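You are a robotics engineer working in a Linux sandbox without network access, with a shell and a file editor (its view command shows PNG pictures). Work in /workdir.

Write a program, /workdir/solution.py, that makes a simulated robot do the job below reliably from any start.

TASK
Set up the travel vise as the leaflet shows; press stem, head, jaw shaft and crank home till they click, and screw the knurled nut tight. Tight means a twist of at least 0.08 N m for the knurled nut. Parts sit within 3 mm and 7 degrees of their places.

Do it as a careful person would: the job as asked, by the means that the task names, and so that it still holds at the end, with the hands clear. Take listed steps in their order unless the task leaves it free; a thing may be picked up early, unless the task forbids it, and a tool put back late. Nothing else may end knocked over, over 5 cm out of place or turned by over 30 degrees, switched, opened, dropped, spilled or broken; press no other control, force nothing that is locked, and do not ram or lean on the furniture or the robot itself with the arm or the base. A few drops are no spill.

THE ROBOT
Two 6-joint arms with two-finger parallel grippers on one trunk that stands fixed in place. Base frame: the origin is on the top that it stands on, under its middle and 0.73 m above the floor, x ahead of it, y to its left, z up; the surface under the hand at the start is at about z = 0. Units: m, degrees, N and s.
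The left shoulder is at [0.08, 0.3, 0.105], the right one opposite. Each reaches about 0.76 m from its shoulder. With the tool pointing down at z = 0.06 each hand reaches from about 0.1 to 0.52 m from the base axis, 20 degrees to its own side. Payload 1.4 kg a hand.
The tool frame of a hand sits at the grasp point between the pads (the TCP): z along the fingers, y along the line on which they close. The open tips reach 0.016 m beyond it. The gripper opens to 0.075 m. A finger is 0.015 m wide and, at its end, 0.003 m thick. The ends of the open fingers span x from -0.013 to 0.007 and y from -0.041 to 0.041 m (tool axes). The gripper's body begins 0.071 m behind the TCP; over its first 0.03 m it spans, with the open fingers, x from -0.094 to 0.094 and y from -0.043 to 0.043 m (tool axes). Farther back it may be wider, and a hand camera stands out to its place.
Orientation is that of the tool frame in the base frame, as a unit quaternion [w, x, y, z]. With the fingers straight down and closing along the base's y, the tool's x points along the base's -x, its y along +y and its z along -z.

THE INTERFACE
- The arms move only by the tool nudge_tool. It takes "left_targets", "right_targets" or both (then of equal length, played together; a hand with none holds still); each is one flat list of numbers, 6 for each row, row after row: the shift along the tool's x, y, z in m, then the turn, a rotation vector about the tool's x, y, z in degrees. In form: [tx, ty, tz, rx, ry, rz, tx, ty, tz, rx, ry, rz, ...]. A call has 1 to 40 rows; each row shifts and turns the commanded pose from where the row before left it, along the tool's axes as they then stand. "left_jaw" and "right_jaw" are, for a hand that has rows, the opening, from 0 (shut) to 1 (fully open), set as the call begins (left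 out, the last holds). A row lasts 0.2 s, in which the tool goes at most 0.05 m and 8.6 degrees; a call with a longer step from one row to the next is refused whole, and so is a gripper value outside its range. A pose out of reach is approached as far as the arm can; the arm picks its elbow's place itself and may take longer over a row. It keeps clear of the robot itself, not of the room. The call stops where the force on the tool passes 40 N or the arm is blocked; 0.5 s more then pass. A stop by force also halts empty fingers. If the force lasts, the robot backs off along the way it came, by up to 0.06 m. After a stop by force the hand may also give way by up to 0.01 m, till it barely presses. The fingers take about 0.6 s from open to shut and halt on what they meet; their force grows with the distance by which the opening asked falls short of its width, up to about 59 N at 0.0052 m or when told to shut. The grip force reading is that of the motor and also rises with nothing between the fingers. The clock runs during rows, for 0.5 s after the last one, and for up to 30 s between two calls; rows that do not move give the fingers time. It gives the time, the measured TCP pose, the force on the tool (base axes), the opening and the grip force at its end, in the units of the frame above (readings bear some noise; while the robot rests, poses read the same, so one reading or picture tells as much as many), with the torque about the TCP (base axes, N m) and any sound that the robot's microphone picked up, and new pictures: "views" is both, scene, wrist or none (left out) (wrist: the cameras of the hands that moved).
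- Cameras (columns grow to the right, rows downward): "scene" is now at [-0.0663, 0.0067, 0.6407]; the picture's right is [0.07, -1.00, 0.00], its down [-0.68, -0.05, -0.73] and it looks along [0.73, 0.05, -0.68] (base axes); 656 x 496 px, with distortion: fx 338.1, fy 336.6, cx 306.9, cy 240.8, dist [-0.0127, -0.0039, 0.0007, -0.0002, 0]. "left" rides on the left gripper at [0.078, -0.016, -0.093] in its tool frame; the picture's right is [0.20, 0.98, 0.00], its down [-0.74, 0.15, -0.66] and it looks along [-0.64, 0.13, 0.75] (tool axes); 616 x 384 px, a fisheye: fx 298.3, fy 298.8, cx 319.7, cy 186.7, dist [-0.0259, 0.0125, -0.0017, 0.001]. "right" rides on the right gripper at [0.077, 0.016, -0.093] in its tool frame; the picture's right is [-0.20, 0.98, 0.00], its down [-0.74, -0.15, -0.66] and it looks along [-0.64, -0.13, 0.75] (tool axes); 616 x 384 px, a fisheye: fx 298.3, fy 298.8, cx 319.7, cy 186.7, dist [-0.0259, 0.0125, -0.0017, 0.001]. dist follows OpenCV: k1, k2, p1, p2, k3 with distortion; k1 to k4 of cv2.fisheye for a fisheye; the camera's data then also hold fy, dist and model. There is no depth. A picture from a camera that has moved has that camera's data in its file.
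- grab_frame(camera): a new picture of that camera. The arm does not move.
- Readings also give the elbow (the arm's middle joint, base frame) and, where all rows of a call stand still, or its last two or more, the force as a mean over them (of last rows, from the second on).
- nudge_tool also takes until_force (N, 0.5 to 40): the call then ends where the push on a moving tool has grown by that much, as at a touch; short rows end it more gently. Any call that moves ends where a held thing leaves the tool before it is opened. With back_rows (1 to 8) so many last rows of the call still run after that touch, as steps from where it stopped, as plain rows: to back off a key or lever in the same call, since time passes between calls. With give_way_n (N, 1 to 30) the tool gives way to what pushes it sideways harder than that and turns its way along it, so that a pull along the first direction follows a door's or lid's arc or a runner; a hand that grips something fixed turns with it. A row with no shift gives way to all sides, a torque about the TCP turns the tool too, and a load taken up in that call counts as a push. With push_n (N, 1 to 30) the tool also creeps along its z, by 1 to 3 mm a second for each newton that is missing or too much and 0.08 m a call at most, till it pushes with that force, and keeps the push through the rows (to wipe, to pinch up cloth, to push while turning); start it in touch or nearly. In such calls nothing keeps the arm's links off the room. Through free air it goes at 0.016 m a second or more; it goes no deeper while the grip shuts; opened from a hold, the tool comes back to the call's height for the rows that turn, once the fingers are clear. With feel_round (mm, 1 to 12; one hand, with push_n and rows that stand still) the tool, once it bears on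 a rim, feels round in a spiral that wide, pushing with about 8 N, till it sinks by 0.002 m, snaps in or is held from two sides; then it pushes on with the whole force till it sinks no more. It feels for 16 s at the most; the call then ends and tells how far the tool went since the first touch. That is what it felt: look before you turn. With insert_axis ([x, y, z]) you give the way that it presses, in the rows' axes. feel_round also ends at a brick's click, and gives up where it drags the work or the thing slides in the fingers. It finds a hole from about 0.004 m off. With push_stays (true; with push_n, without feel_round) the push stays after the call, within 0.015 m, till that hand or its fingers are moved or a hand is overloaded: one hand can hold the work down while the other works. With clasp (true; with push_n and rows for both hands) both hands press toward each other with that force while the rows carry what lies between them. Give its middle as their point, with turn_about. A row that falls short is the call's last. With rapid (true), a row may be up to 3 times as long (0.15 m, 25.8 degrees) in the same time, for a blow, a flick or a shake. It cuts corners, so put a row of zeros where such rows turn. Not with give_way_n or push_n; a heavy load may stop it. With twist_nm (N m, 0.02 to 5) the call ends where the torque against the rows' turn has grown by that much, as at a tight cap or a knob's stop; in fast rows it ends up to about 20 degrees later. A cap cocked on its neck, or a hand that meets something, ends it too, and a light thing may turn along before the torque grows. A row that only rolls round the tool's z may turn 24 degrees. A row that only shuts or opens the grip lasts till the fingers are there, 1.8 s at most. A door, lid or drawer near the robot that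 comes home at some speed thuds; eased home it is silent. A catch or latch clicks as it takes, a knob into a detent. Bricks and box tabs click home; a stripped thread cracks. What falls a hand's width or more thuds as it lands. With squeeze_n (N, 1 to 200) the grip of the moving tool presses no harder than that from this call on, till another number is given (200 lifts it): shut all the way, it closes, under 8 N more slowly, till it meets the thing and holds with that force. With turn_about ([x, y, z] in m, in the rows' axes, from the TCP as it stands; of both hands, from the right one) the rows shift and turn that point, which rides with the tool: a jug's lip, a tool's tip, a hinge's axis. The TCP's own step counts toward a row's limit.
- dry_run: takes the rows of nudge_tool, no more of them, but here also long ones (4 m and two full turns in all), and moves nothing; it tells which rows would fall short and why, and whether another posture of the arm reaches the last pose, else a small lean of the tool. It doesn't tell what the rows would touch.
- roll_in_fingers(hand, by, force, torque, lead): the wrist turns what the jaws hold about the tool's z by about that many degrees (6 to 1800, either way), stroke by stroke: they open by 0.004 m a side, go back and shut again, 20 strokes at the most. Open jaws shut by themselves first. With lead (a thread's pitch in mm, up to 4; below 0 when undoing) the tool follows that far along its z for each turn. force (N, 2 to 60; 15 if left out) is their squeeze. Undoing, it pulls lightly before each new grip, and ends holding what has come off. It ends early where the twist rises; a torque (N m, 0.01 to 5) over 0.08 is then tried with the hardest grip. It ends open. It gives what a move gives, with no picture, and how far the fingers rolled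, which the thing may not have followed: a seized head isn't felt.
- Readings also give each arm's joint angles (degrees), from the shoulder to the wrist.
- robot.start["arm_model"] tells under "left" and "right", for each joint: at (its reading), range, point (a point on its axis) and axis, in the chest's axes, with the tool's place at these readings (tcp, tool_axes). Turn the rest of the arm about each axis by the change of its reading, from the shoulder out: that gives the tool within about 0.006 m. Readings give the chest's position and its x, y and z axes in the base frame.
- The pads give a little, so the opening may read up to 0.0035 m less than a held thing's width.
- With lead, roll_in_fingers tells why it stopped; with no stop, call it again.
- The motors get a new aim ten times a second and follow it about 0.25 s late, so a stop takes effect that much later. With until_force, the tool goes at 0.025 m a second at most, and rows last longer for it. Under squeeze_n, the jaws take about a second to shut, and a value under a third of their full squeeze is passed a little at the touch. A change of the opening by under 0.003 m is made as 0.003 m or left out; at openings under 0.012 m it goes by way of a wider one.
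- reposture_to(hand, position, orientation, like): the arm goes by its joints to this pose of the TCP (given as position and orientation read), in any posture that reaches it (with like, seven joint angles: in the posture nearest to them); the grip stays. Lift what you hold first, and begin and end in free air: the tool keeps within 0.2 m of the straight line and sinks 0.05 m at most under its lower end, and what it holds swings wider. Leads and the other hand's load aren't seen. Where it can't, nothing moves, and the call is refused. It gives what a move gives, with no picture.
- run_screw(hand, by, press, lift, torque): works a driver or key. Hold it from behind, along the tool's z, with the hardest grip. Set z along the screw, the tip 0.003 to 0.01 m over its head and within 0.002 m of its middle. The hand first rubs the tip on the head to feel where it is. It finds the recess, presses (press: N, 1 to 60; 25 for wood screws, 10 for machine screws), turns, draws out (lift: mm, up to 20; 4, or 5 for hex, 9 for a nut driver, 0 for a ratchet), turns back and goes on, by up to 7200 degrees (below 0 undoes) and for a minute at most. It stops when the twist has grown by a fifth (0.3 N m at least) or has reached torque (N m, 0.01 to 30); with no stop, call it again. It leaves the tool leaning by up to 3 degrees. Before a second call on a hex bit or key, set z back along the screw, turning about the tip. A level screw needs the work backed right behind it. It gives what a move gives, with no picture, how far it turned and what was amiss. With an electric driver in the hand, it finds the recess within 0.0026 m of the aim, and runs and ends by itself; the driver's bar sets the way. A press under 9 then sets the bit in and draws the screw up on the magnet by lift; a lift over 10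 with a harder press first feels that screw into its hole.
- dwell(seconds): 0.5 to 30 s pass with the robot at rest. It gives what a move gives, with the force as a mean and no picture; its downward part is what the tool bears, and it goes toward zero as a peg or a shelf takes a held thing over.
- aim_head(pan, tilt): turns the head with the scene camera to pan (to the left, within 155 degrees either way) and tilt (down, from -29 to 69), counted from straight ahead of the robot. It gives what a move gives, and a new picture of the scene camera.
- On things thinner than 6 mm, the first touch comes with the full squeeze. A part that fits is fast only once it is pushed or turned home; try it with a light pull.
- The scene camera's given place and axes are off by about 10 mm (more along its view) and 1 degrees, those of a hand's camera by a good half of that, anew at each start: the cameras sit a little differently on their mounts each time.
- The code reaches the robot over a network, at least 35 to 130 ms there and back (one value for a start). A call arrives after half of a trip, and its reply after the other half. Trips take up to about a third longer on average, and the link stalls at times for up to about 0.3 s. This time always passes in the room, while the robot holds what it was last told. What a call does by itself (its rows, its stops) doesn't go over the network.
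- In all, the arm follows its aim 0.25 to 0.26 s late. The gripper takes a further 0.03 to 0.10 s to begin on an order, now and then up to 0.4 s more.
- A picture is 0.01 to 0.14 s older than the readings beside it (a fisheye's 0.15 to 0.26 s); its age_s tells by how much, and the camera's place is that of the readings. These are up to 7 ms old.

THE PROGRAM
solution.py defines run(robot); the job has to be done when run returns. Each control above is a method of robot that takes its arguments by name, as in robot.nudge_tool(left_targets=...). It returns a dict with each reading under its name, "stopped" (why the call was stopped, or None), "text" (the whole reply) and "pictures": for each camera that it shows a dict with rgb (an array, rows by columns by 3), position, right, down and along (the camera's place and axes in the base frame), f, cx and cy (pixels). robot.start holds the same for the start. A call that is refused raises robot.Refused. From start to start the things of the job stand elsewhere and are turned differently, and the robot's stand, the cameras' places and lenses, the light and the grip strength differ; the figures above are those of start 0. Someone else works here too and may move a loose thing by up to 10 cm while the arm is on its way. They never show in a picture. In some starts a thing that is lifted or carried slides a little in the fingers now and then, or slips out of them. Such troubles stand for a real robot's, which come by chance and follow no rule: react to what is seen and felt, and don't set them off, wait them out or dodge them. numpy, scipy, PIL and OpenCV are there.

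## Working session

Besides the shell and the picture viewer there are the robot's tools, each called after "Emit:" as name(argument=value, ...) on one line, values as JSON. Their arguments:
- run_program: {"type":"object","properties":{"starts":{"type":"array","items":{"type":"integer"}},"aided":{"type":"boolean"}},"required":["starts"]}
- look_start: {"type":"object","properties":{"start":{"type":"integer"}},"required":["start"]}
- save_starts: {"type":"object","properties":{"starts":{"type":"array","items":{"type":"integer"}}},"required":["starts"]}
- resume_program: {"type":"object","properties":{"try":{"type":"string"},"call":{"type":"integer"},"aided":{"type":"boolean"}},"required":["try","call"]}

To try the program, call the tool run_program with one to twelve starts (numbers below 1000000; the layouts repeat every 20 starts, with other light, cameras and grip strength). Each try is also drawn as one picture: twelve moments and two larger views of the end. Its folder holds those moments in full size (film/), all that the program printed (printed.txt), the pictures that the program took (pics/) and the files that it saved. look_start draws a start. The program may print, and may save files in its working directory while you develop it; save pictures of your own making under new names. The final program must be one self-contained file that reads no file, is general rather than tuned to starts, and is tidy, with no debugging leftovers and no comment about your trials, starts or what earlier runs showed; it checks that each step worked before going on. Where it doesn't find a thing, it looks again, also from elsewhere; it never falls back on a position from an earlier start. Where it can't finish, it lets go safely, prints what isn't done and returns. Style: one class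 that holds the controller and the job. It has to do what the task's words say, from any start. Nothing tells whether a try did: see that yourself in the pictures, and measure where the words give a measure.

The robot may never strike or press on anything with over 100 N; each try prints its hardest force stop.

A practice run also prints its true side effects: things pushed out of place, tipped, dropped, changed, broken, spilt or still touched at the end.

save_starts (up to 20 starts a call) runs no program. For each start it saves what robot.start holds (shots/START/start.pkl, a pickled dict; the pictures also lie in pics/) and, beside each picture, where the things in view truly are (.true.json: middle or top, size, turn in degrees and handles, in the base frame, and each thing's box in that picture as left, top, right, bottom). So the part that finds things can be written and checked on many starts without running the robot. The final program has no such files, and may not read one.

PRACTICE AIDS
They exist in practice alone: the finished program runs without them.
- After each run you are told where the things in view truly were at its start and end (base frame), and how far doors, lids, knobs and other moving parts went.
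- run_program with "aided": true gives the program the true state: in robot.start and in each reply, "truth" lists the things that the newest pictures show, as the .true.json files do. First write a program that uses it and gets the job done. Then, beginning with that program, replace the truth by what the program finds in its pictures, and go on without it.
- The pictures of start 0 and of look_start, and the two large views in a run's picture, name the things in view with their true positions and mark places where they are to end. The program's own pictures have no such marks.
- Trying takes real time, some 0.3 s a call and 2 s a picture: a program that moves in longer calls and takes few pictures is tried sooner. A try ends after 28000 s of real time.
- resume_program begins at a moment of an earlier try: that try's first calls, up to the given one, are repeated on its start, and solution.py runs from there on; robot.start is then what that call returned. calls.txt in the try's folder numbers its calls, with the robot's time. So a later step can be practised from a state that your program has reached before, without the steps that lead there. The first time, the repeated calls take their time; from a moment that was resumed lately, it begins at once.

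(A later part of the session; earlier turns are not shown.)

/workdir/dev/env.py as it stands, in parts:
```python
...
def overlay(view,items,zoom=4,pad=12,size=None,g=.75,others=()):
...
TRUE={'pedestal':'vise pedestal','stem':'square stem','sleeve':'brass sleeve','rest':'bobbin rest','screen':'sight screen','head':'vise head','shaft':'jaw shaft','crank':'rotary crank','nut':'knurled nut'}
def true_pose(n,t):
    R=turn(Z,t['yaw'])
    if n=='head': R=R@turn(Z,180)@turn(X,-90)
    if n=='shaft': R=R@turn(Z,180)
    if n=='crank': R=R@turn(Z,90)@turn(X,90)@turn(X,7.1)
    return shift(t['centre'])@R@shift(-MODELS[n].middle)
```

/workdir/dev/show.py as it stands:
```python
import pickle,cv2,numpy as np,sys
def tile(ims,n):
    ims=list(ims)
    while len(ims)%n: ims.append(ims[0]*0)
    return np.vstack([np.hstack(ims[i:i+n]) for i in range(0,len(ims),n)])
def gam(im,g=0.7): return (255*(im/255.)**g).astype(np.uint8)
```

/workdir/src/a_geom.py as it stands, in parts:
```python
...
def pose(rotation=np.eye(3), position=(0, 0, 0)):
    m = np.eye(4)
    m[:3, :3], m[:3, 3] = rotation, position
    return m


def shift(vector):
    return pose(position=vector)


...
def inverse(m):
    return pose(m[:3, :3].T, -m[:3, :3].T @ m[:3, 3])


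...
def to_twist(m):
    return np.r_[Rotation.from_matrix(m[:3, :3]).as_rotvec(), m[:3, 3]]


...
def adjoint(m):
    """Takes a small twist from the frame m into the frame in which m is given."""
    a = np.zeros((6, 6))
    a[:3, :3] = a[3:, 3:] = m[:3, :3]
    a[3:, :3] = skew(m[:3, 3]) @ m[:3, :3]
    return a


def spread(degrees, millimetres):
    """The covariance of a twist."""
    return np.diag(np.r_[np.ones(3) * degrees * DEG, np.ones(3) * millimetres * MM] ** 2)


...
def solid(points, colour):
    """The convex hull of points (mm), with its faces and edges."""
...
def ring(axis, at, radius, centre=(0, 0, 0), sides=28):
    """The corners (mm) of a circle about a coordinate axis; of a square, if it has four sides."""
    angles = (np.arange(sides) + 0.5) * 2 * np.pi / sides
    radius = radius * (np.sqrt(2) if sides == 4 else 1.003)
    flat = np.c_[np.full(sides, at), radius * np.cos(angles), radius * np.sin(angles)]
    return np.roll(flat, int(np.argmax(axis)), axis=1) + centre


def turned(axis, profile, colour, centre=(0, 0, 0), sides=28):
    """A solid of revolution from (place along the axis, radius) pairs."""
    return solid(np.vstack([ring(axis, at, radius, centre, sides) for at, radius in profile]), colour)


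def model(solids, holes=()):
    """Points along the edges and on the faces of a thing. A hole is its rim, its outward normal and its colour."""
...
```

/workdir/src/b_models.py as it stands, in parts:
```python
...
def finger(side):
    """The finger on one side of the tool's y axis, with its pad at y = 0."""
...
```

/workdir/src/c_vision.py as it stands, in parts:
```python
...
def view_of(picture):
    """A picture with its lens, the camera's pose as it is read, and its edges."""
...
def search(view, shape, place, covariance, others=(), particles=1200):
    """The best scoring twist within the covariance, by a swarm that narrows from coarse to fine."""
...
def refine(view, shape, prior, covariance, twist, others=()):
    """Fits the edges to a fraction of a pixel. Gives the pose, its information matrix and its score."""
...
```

View /workdir/v/a.png

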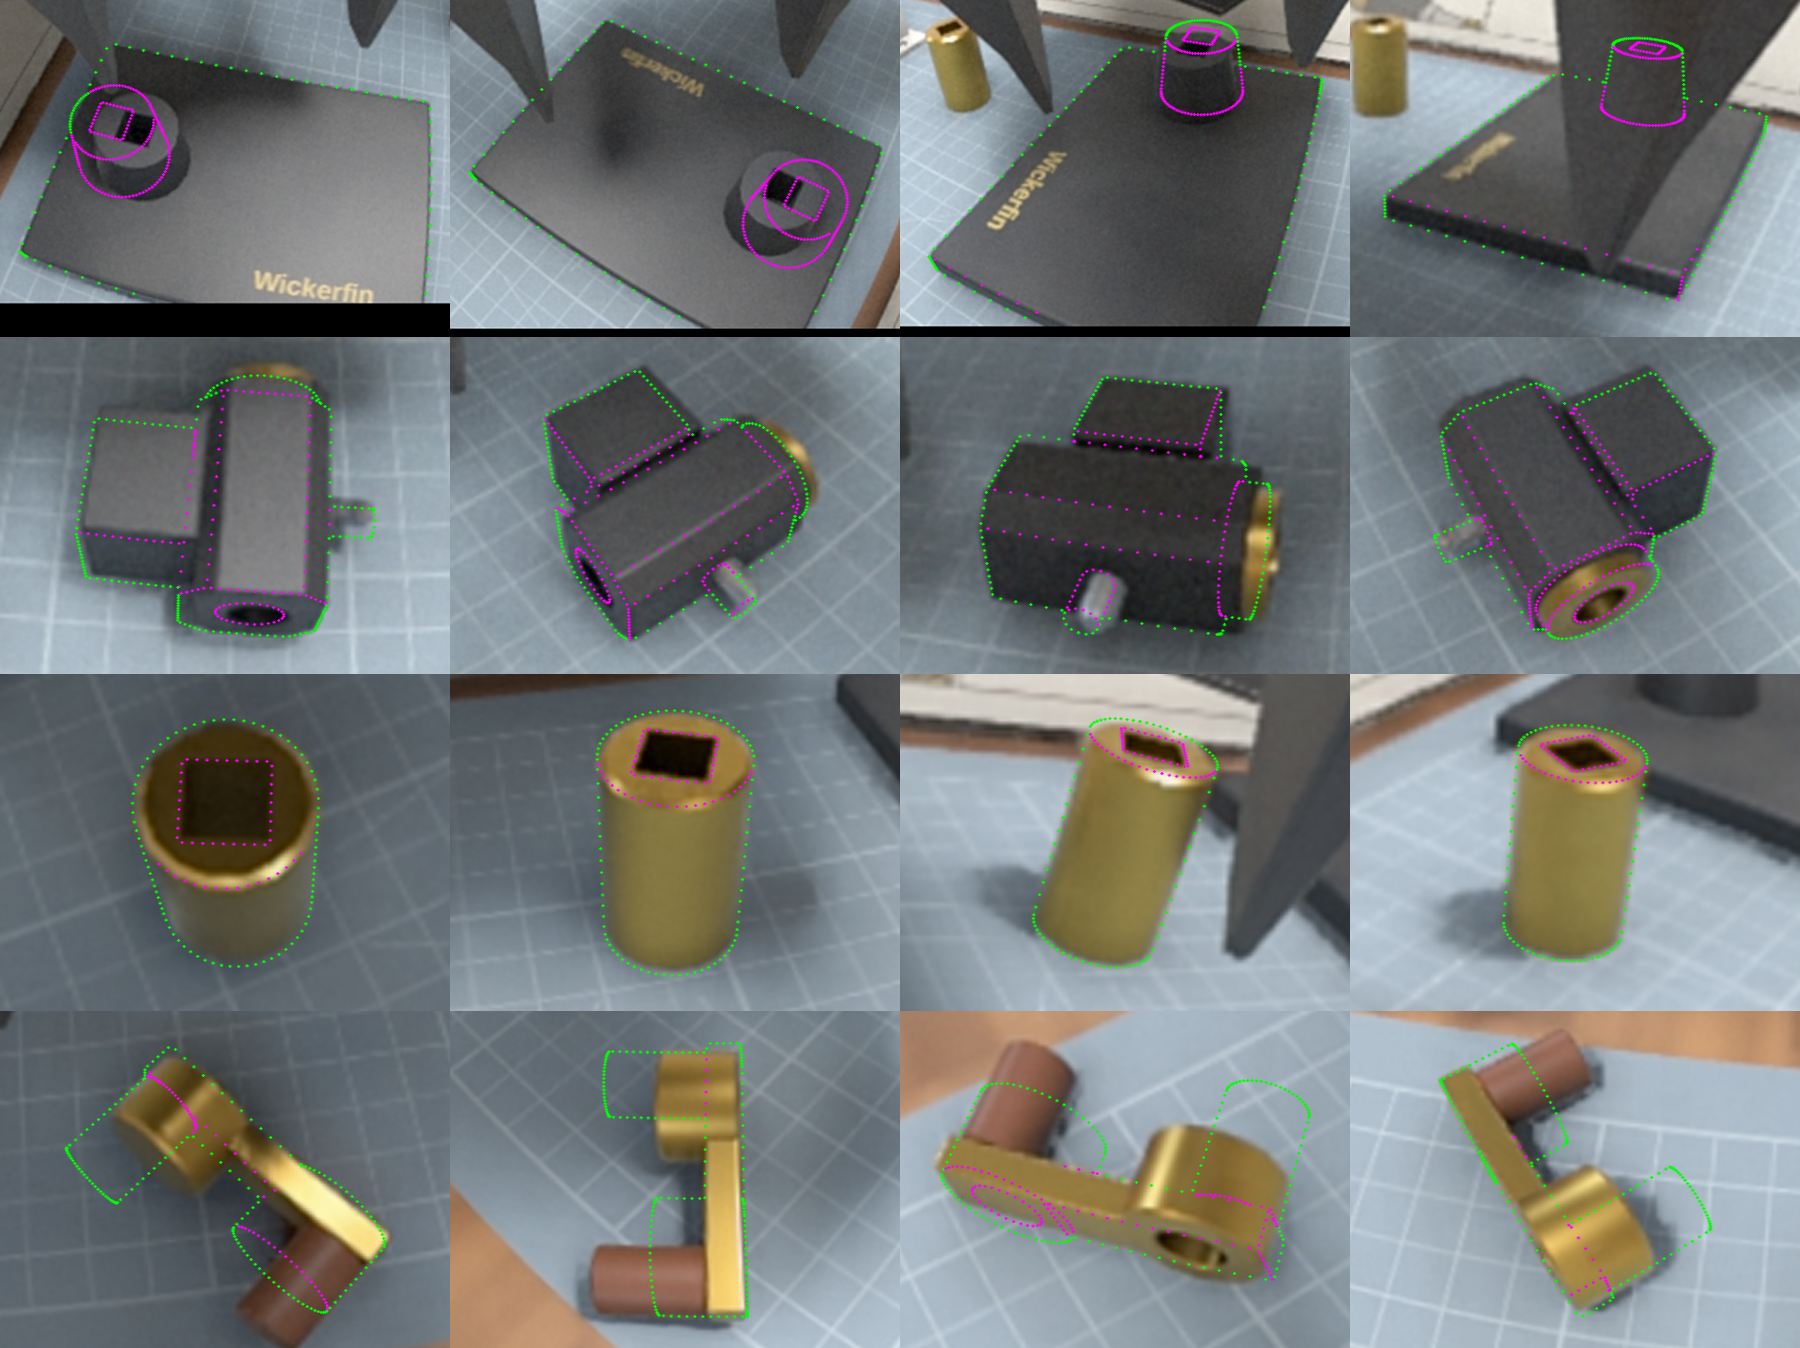

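```bash
cd /workdir/dev; sed -i "s/R=R@turn(Z,90)@turn(X,90)@turn(X,7.1)/R=R@turn(Z,90)@turn(X,-90)@turn(X,7.1)/" env.py
cat > dims.py <<'EOF'
from env import *
from scipy.spatial import cKDTree
def sq(at,n,c,h): return ring(Z,at,h,sides=4),n,c
B={
'pedestal':(dict(bx=30,t=8,r0=16,r1=13,h=5.4),lambda p:model([box((-p.bx,130-p.bx),(-45,45),(0,p.t),DARK),turned(Z,[(p.t,p.r0),(32,p.r1)],DARK)],[sq(32,Z,DARK,p.h)])),
'head':(dict(x0=19,x1=19,c=7,b=10,by=10,z0=27,z1=11,rx=22,rr=10,s=2.5,st=19,h=5.3,h2=5.3,w=11),lambda p:model([solid([(x,a*y,b*z) for x in(-p.x0,p.x1) for y,z in((11,p.c),(p.c,p.w)) for a in(1,-1) for b in(1,-1)],DARK),box((-p.b,p.b),(-p.by,p.by),(-p.z0,-p.z1),DARK),turned(X,[(-p.rx,p.rr),(-p.x0,p.rr)],BRASS),turned(Z,[(p.w,p.s),(p.st,p.s)],STEEL,sides=14)],[(ring(X,p.x1,p.h),X,DARK),(ring(X,-p.rx,p.h2),-X,BRASS),sq(-p.z0,-Z,DARK,5.4)])),
'sleeve':(dict(r=11,c=1,h=5.4,L=36),lambda p:model([turned(Z,[(0,p.r-p.c),(p.c,p.r),(p.L-p.c,p.r),(p.L,p.r-p.c)],BRASS)],[sq(p.L,Z,BRASS,p.h)])),
'crank':(dict(r=10,L=14,t=6,w=5,e=38,hr=6,hz=32,hl=24,h=5.3),lambda p:model([turned(X,[(-p.L,p.r),(0,p.r)],BRASS),box((-p.t,0),(-p.w,p.w),(-p.e,-8),BRASS),turned(X,[(-p.hl,p.hr),(-p.t,p.hr)],BROWN,centre=(0,0,-p.hz))],[(ring(X,0,p.h),X,BRASS)])),
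'nut':(dict(r=9,L=14,c=.7),lambda p:model([turned(Z,[(0,p.r),(p.L-p.c,p.r),(p.L,p.r-p.c)],BRASS)])),
'rest':(dict(c=10,H=14,L=138,w=4,t=6,h=5.4),lambda p:model([turned(Z,[(0,p.c),(p.H,p.c)],RED,sides=4),box((p.c,p.L),(-p.w,p.w),(0,p.t),RED)],[sq(p.H,Z,RED,p.h)])),
'screen':(dict(c=10,H=14,y0=4,ax=95,ay=46,w=8,t=6,x0=73,x1=123,py0=46,py1=49,top=66,h=5.4),lambda p:model([turned(Z,[(0,p.c),(p.H,p.c)],BLUE,sides=4),bar((8,p.y0),(p.ax,p.ay),p.w,(0,p.t),BLUE),box((p.x0,p.x1),(p.py0,p.py1),(0,p.top),WHITE)],[sq(p.H,Z,BLUE,p.h)])),
'shaft':(dict(L=48,r=5,cr=8,cl=8,br=6.5,k0=30,k1=44,kr=9,d0=5.5,d1=54,d2=5,e=73,er=1.5,ch=1.5),lambda p:model([turned(X,[(-p.L,p.r-1),(-p.L+p.ch,p.r),(0,p.r)],STEEL),turned(X,[(0,p.cr),(p.cl,p.cr)],STEEL),turned(X,[(p.cl,p.br),(p.k0,p.br)],STEEL),turned(X,[(p.k0,p.kr),(p.k1,p.kr)],BRASS),turned(X,[(p.k1,p.d0),(54,p.d2),(p.e,p.er)],DARK)])),
'stem':(dict(a=5,b0=88,b1=94,ch=2,t=3.8,L=112),lambda p:model([turned(Z,[(14,p.a),(p.b0,p.a)],STEEL,sides=4),turned(Z,[(p.b0,p.a),(p.b1,p.a)],RED,sides=4),turned(Z,[(p.b1,p.a),(p.L-p.ch,p.a),(p.L,p.t)],STEEL,sides=4)])),
}
d=pickle.load(open('/workdir/runs/004_start0/log.pkl','rb'))
G={i:M for i,M,_ in pickle.load(open('/workdir/v/grid004.pkl','rb'))}
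Tr={t['name']:t for t in d['start']['truth']}
Tr['sight screen'].update(centre=[0.413, -0.296, 0.033],yaw=159)
sel={'pedestal':[97,99,98,85,89,116],'head':[73,74,75,76,77,91,95,83],'sleeve':[114,116,104,103,115,117],'rest':[108,109,110,112,111,88],'screen':[91,92,94,95,93,74],'shaft':[85,86,87,89,88,110],'crank':[102,103,105,106,110],'nut':[79,81,83,76,80,82],'stem':[120,121,122,105,116]}
over=dict(a.split('=') for a in sys.argv[2:] if '=' in a)
ims=[]
for n in [a for a in sys.argv[2:] if '=' not in a]:
  P,f=B[n]; P=dict(P); P.update({k.split('.')[1]:float(v) for k,v in over.items() if k.startswith(n+'.')}); K=list(P); P0=np.array([P[k] for k in K],float); x=P0.copy()
  mk=lambda x:f(Record(**dict(zip(K,x))))
  Vs=[]; m=mk(x)
  for i in sel[n]:
    l=d['log'][i];h=l['h'];v=view_of(l['rep']['pictures'][h]); W=true_pose(n,Tr[TRUE[n]])
    A=adjoint(inverse(pose(W[:3,:3]))); C=A@spread([.1,.1,3] if n!='crank' else [2,2,3],[7,7,.2 if n!='crank' else 1])@A.T
    Pl=inverse(G[i])@shift([0,.004,0])@W
    oth=[(finger(s),inverse(v.read)@pose(Rotation.from_quat(np.roll(l['rep'][h+'_orientation'],-1)).as_matrix(),l['rep'][h+'_position'])@shift([0,s*.0375,0]),3*MM) for s in(1,-1)]
    if n=='stem':
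        pass
    tw,s=search(v,m,Pl,C,oth); Vs.append([v,Pl,C,tw,oth])
  for it in range(10):
    m=mk(x); ms=[cKDTree(mk(x+0.02*e).points) for e in np.eye(len(x))]
    H=np.eye(len(x))*.3; g=np.zeros(len(x)); F=[]
    for V in Vs:
        v,Pl,C,tw,oth=V; r=refine(v,m,Pl,C,tw,oth); F.append(r)
        if r is None: continue
        V[3]=to_twist(inverse(Pl)@r.place); s=r.seen
        Jp=np.einsum('ni,nij->nj',s.normals,s.motion)
        dd=np.stack([t.data[t.query(s.points)[1]]-s.points for t in ms],1)/0.02; dd[np.linalg.norm(dd,axis=2)>3e-3]=0
        Jx=np.einsum('nj,nkj->nk',Jp[:,3:],dd)
        w=r.trust*s.weights/6/.35**2/(1+(r.misses/1.)**2)
        Hpp=Jp.T@(Jp*w[:,None])+np.linalg.inv(C); Hpx=Jp.T@(Jx*w[:,None]); S=np.linalg.solve(Hpp,Hpx)
        Jr=Jx-Jp@S
        H+=Jx.T@(Jx*w[:,None])-Hpx.T@S; g+=Jr.T@(w*r.misses)
    x+=np.clip(np.linalg.solve(H,g),-.6,.6)
  print(n,{k:round(float(a),1) for k,a in zip(K,x)},[round(float(r.edges),2) for r in F if r])
  print('   z/tilt',[np.round((G[i]@r.place)[2]*[57.3,57.3,57.3,1000],1).tolist() for i,r in zip(sel[n][:2],F) if r])
  ims+=[overlay(V[0],[(m,r.place)],size=(int(sys.argv[1]),int(sys.argv[1])*3//4),others=V[4]) for V,r in list(zip(Vs,F))[:4] if r]
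cv2.imwrite('/workdir/v/a.png',tile(ims,1800//int(sys.argv[1])))
EOF
time python3 dims.py 450 pedestal head crank nut sleeve
```

```text
pedestal {'bx': 30.2, 't': 8.7, 'r0': 15.2, 'r1': 12.9, 'h': 5.2} [0.87, 0.83, 0.8, 0.76, 0.96, 0.78]
   z/tilt [[0.0, 0.0, 57.3, -0.1], [0.0, -0.0, 57.3, -0.1]]
head {'x0': 18.8, 'x1': 18.7, 'c': 6.6, 'b': 10.6, 'by': 10.6, 'z0': 27.6, 'z1': 10.0, 'rx': 22.0, 'rr': 9.5, 's': 2.3, 'st': 17.1, 'h': 4.8, 'h2': 4.7, 'w': 10.1} [0.72, 0.7, 0.76, 0.75, 0.68, 0.71, 0.63, 0.71]
   z/tilt [[-0.0, -57.3, 0.0, 11.0], [-0.0, -57.3, -0.0, 11.0]]
crank {'r': 9.9, 'L': 13.3, 't': 5.4, 'w': 4.9, 'e': 37.6, 'hr': 5.9, 'hz': 32.0, 'hl': 23.5, 'h': 4.5} [0.73, 0.78, 0.78, 0.73, 0.75]
   z/tilt [[-0.2, -56.8, 7.8, 10.2], [-0.3, -56.9, 6.7, 9.5]]
nut {'r': 8.7, 'L': 13.2, 'c': 0.3} [0.73, 0.8, 0.79, 0.88, 0.81, 0.79]
   z/tilt [[-0.0, -0.0, 57.3, -0.0], [-0.0, -0.0, 57.3, 0.0]]
sleeve {'r': 10.7, 'c': 0.9, 'h': 5.0, 'L': 36.3} [0.63, 0.78, 0.7, 0.77, 0.78, 0.84]
   z/tilt [[-0.0, 0.0, 57.3, 0.0], [-0.0, 0.0, 57.3, -0.0]]
real	0m15.039s
user	0m17.909s
sys	0m0.641s
```

View /workdir/v/a.png

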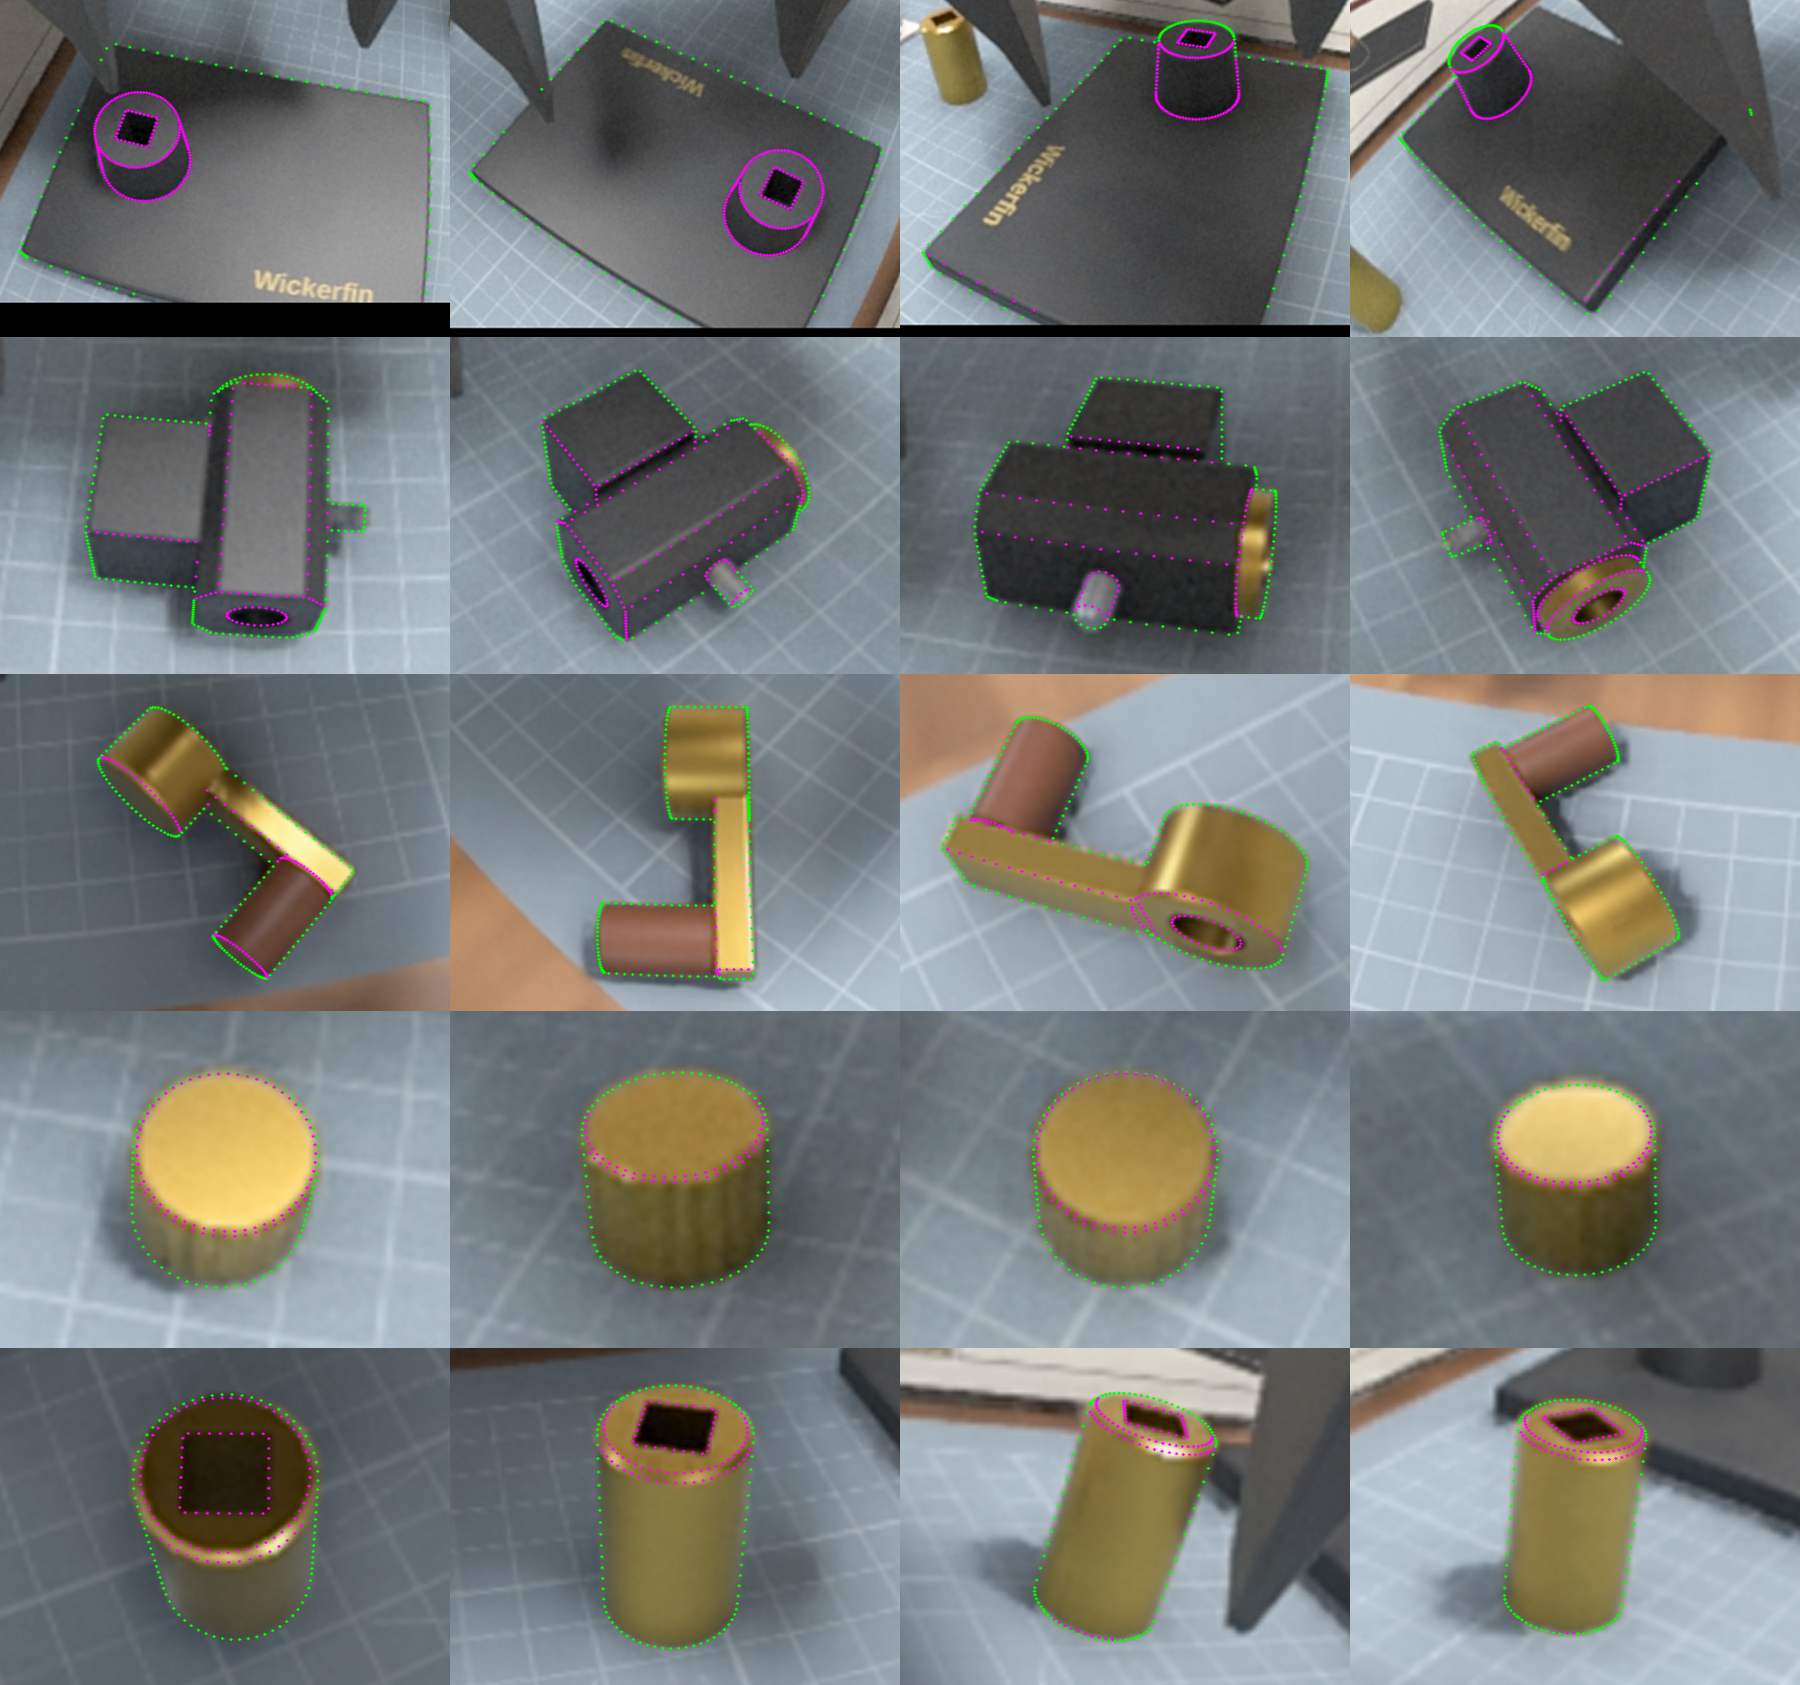

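```bash
cd /workdir; ls; wc -l src/* dev/*; cat src/a_geom.py
```

```text
dev
pics
runs
shots
solution.py
src
start0
v
    182 src/a_geom.py
     51 src/b_models.py
    232 src/c_vision.py
      0 dev/__pycache__
     35 dev/cam.py
     52 dev/dims.py
     23 dev/env.py
     36 dev/grid.py
     33 dev/kin.py
     38 dev/lib0.py
      6 dev/show.py
     21 dev/t1.py
     14 dev/t2.py
     47 dev/t3.py
     22 dev/t4.py
     47 dev/t5.py
     67 dev/t6.py
     16 dev/t7.py
    922 total
"""Sets up the travel vise as its leaflet shows.

Every part has a model of convex solids. The models are fitted to the edges and colours of the pictures, and
one Kalman filter holds the parts' poses together with the errors of the joints and of the cameras' mounts.
Grips and paths are planned against the same models. Lengths are in metres; the models are given in mm.
"""
import itertools
from types import SimpleNamespace as Record

import cv2
import numpy as np
from scipy.spatial import ConvexHull
from scipy.spatial.transform import Rotation

MM = 0.001
DEG = np.pi / 180
X, Y, Z = np.eye(3)


# ---------------------------------------------------------------- poses

def unit(v):
    return v / (np.linalg.norm(v, axis=-1, keepdims=True) + 1e-12)


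def pose(rotation=np.eye(3), position=(0, 0, 0)):
    m = np.eye(4)
    m[:3, :3], m[:3, 3] = rotation, position
    return m


def shift(vector):
    return pose(position=vector)


def turn(axis, degrees):
    return pose(cv2.Rodrigues(np.asarray(axis, float) * degrees * DEG)[0])


def inverse(m):
    return pose(m[:3, :3].T, -m[:3, :3].T @ m[:3, 3])


def carry(m, points):
    return points @ m[:3, :3].T + m[:3, 3]


def from_twist(twist):
    """The pose of a twist: a rotation vector, then a shift."""
    return pose(cv2.Rodrigues(np.array(twist[:3], float))[0], twist[3:])


def to_twist(m):
    return np.r_[Rotation.from_matrix(m[:3, :3]).as_rotvec(), m[:3, 3]]


def skew(v):
    return np.array([[0, -v[2], v[1]], [v[2], 0, -v[0]], [-v[1], v[0], 0.0]])


def adjoint(m):
    """Takes a small twist from the frame m into the frame in which m is given."""
    a = np.zeros((6, 6))
    a[:3, :3] = a[3:, 3:] = m[:3, :3]
    a[3:, :3] = skew(m[:3, 3]) @ m[:3, :3]
    return a


def spread(degrees, millimetres):
    """The covariance of a twist."""
    return np.diag(np.r_[np.ones(3) * degrees * DEG, np.ones(3) * millimetres * MM] ** 2)


def gap(a, b):
    """How far two poses are apart, in metres and degrees."""
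    twist = to_twist(inverse(a) @ b)
    return np.linalg.norm(twist[3:]), np.linalg.norm(twist[:3]) / DEG


def heading(m):
    return np.arctan2(m[1, 0], m[0, 0]) / DEG


# ---------------------------------------------------------------- models

COLOURS = DARK, BRASS, RED, BLUE, STEEL, WHITE, BROWN = range(7)


def solid(points, colour):
    """The convex hull of points (mm), with its faces and edges."""
    points = np.asarray(points, float) * MM
    hull = ConvexHull(points)
    normals = hull.equations[:, :3]
    edges = []
    for i, corners in enumerate(hull.simplices):
        for k, j in enumerate(hull.neighbors[i]):
            if j > i and normals[i] @ normals[j] < 0.9995:
                edges.append((*points[np.delete(corners, k)], normals[i], normals[j]))
    _, first = np.unique(np.round(hull.equations, 5) + 0.0, axis=0, return_index=True)
    corners = points[hull.vertices]
    middle = (corners.min(0) + corners.max(0)) / 2
    return Record(planes=hull.equations[first], corners=corners, edges=edges, colour=colour, middle=middle,
                  radius=np.linalg.norm(corners - middle, axis=1).max(),
                  triangles=points[hull.simplices], normals=normals)


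def box(xs, ys, zs, colour):
    return solid(list(itertools.product(xs, ys, zs)), colour)


def ring(axis, at, radius, centre=(0, 0, 0), sides=28):
    """The corners (mm) of a circle about a coordinate axis; of a square, if it has four sides."""
    angles = (np.arange(sides) + 0.5) * 2 * np.pi / sides
    radius = radius * (np.sqrt(2) if sides == 4 else 1.003)
    flat = np.c_[np.full(sides, at), radius * np.cos(angles), radius * np.sin(angles)]
    return np.roll(flat, int(np.argmax(axis)), axis=1) + centre


def turned(axis, profile, colour, centre=(0, 0, 0), sides=28):
    """A solid of revolution from (place along the axis, radius) pairs."""
    return solid(np.vstack([ring(axis, at, radius, centre, sides) for at, radius in profile]), colour)


def model(solids, holes=()):
    """Points along the edges and on the faces of a thing. A hole is its rim, its outward normal and its colour."""
    rows = []

    def add_edge(a, b, left, right, colour, kind):
        length = np.linalg.norm(b - a)
        count = int(np.ceil(length / np.clip(length / 14, 1.3 * MM, 6 * MM)))
        for t in (np.arange(count) + 0.5) / count:
            rows.append(np.r_[a + t * (b - a), (b - a) / length, left, right, length / count, colour, kind])

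    for s in solids:
        for a, b, left, right in s.edges:
            add_edge(a, b, left, right, s.colour, left @ right < 0.8)
    for rim, normal, colour in holes:
        for a, b in zip(rim * MM, np.roll(rim, 1, axis=0) * MM):
            add_edge(a, b, normal, normal, colour, 2)
    edges = np.array(rows)
    edges = edges[depth_in(solids, edges[:, :3]) < 0.1 * MM]
    triangles = np.vstack([s.triangles for s in solids])
    area = np.linalg.norm(np.cross(triangles[:, 1] - triangles[:, 0], triangles[:, 2] - triangles[:, 0]), axis=1)
    random = np.random.default_rng(0)
    chosen = np.searchsorted(np.cumsum(area), (np.arange(500) + 0.5) / 500 * area.sum())
    spots = np.einsum('nk,nkd->nd', random.dirichlet([1.5] * 3, len(chosen)), triangles[chosen])
    normals = np.vstack([s.normals for s in solids])[chosen]
    colours = np.concatenate([np.full(len(s.triangles), s.colour) for s in solids])[chosen]
    bare = depth_in(solids, spots + 0.3 * MM * normals) < 0
    for rim, normal, _ in holes:
        bare &= np.linalg.norm(spots - rim.mean(0) * MM, axis=1) > np.linalg.norm(rim[0] - rim.mean(0)) * MM
    corners = np.vstack([s.corners for s in solids])
    middle = (corners.min(0) + corners.max(0)) / 2
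    return Record(solids=solids, points=edges[:, :3], tangents=edges[:, 3:6], left=edges[:, 6:9],
                  right=edges[:, 9:12], lengths=edges[:, 12], colours=edges[:, 13].astype(int),
                  kinds=edges[:, 14].astype(int), spots=spots[bare], spot_normals=normals[bare],
                  spot_colours=colours[bare], corners=corners, middle=middle,
                  radius=np.linalg.norm(corners - middle, axis=1).max())


def depth_in(solids, points):
    """How deep points lie in the solids; negative outside."""
    return np.max([-(points @ s.planes[:, :3].T + s.planes[:, 3]).max(-1) for s in solids], axis=0)


def blocked(solids, eye, points, grow=-0.15 * MM):
    """Which of the lines from the eye to the points pass through a solid."""
    hit = np.zeros(len(points), bool)
    rays = points - eye
    lengths = np.linalg.norm(rays, axis=1)
    for s in solids:
        along = np.clip(rays @ (s.middle - eye) / lengths ** 2, 0, 1)
        near = np.nonzero(~hit & (np.linalg.norm(eye + along[:, None] * rays - s.middle, axis=1)
                                  < s.radius + abs(grow)))[0]
        if len(near):
            rate = rays[near] @ s.planes[:, :3].T + 1e-12
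            t = (grow - s.planes[:, :3] @ eye - s.planes[:, 3]) / rate
            enter, leave = np.where(rate < 0, t, 0).max(1), np.where(rate > 0, t, 1).min(1)
            hit[near] = np.maximum(enter, 0) < np.minimum(leave, 1)
    return hit

wc: dev/__pycache__: Is a directory
```

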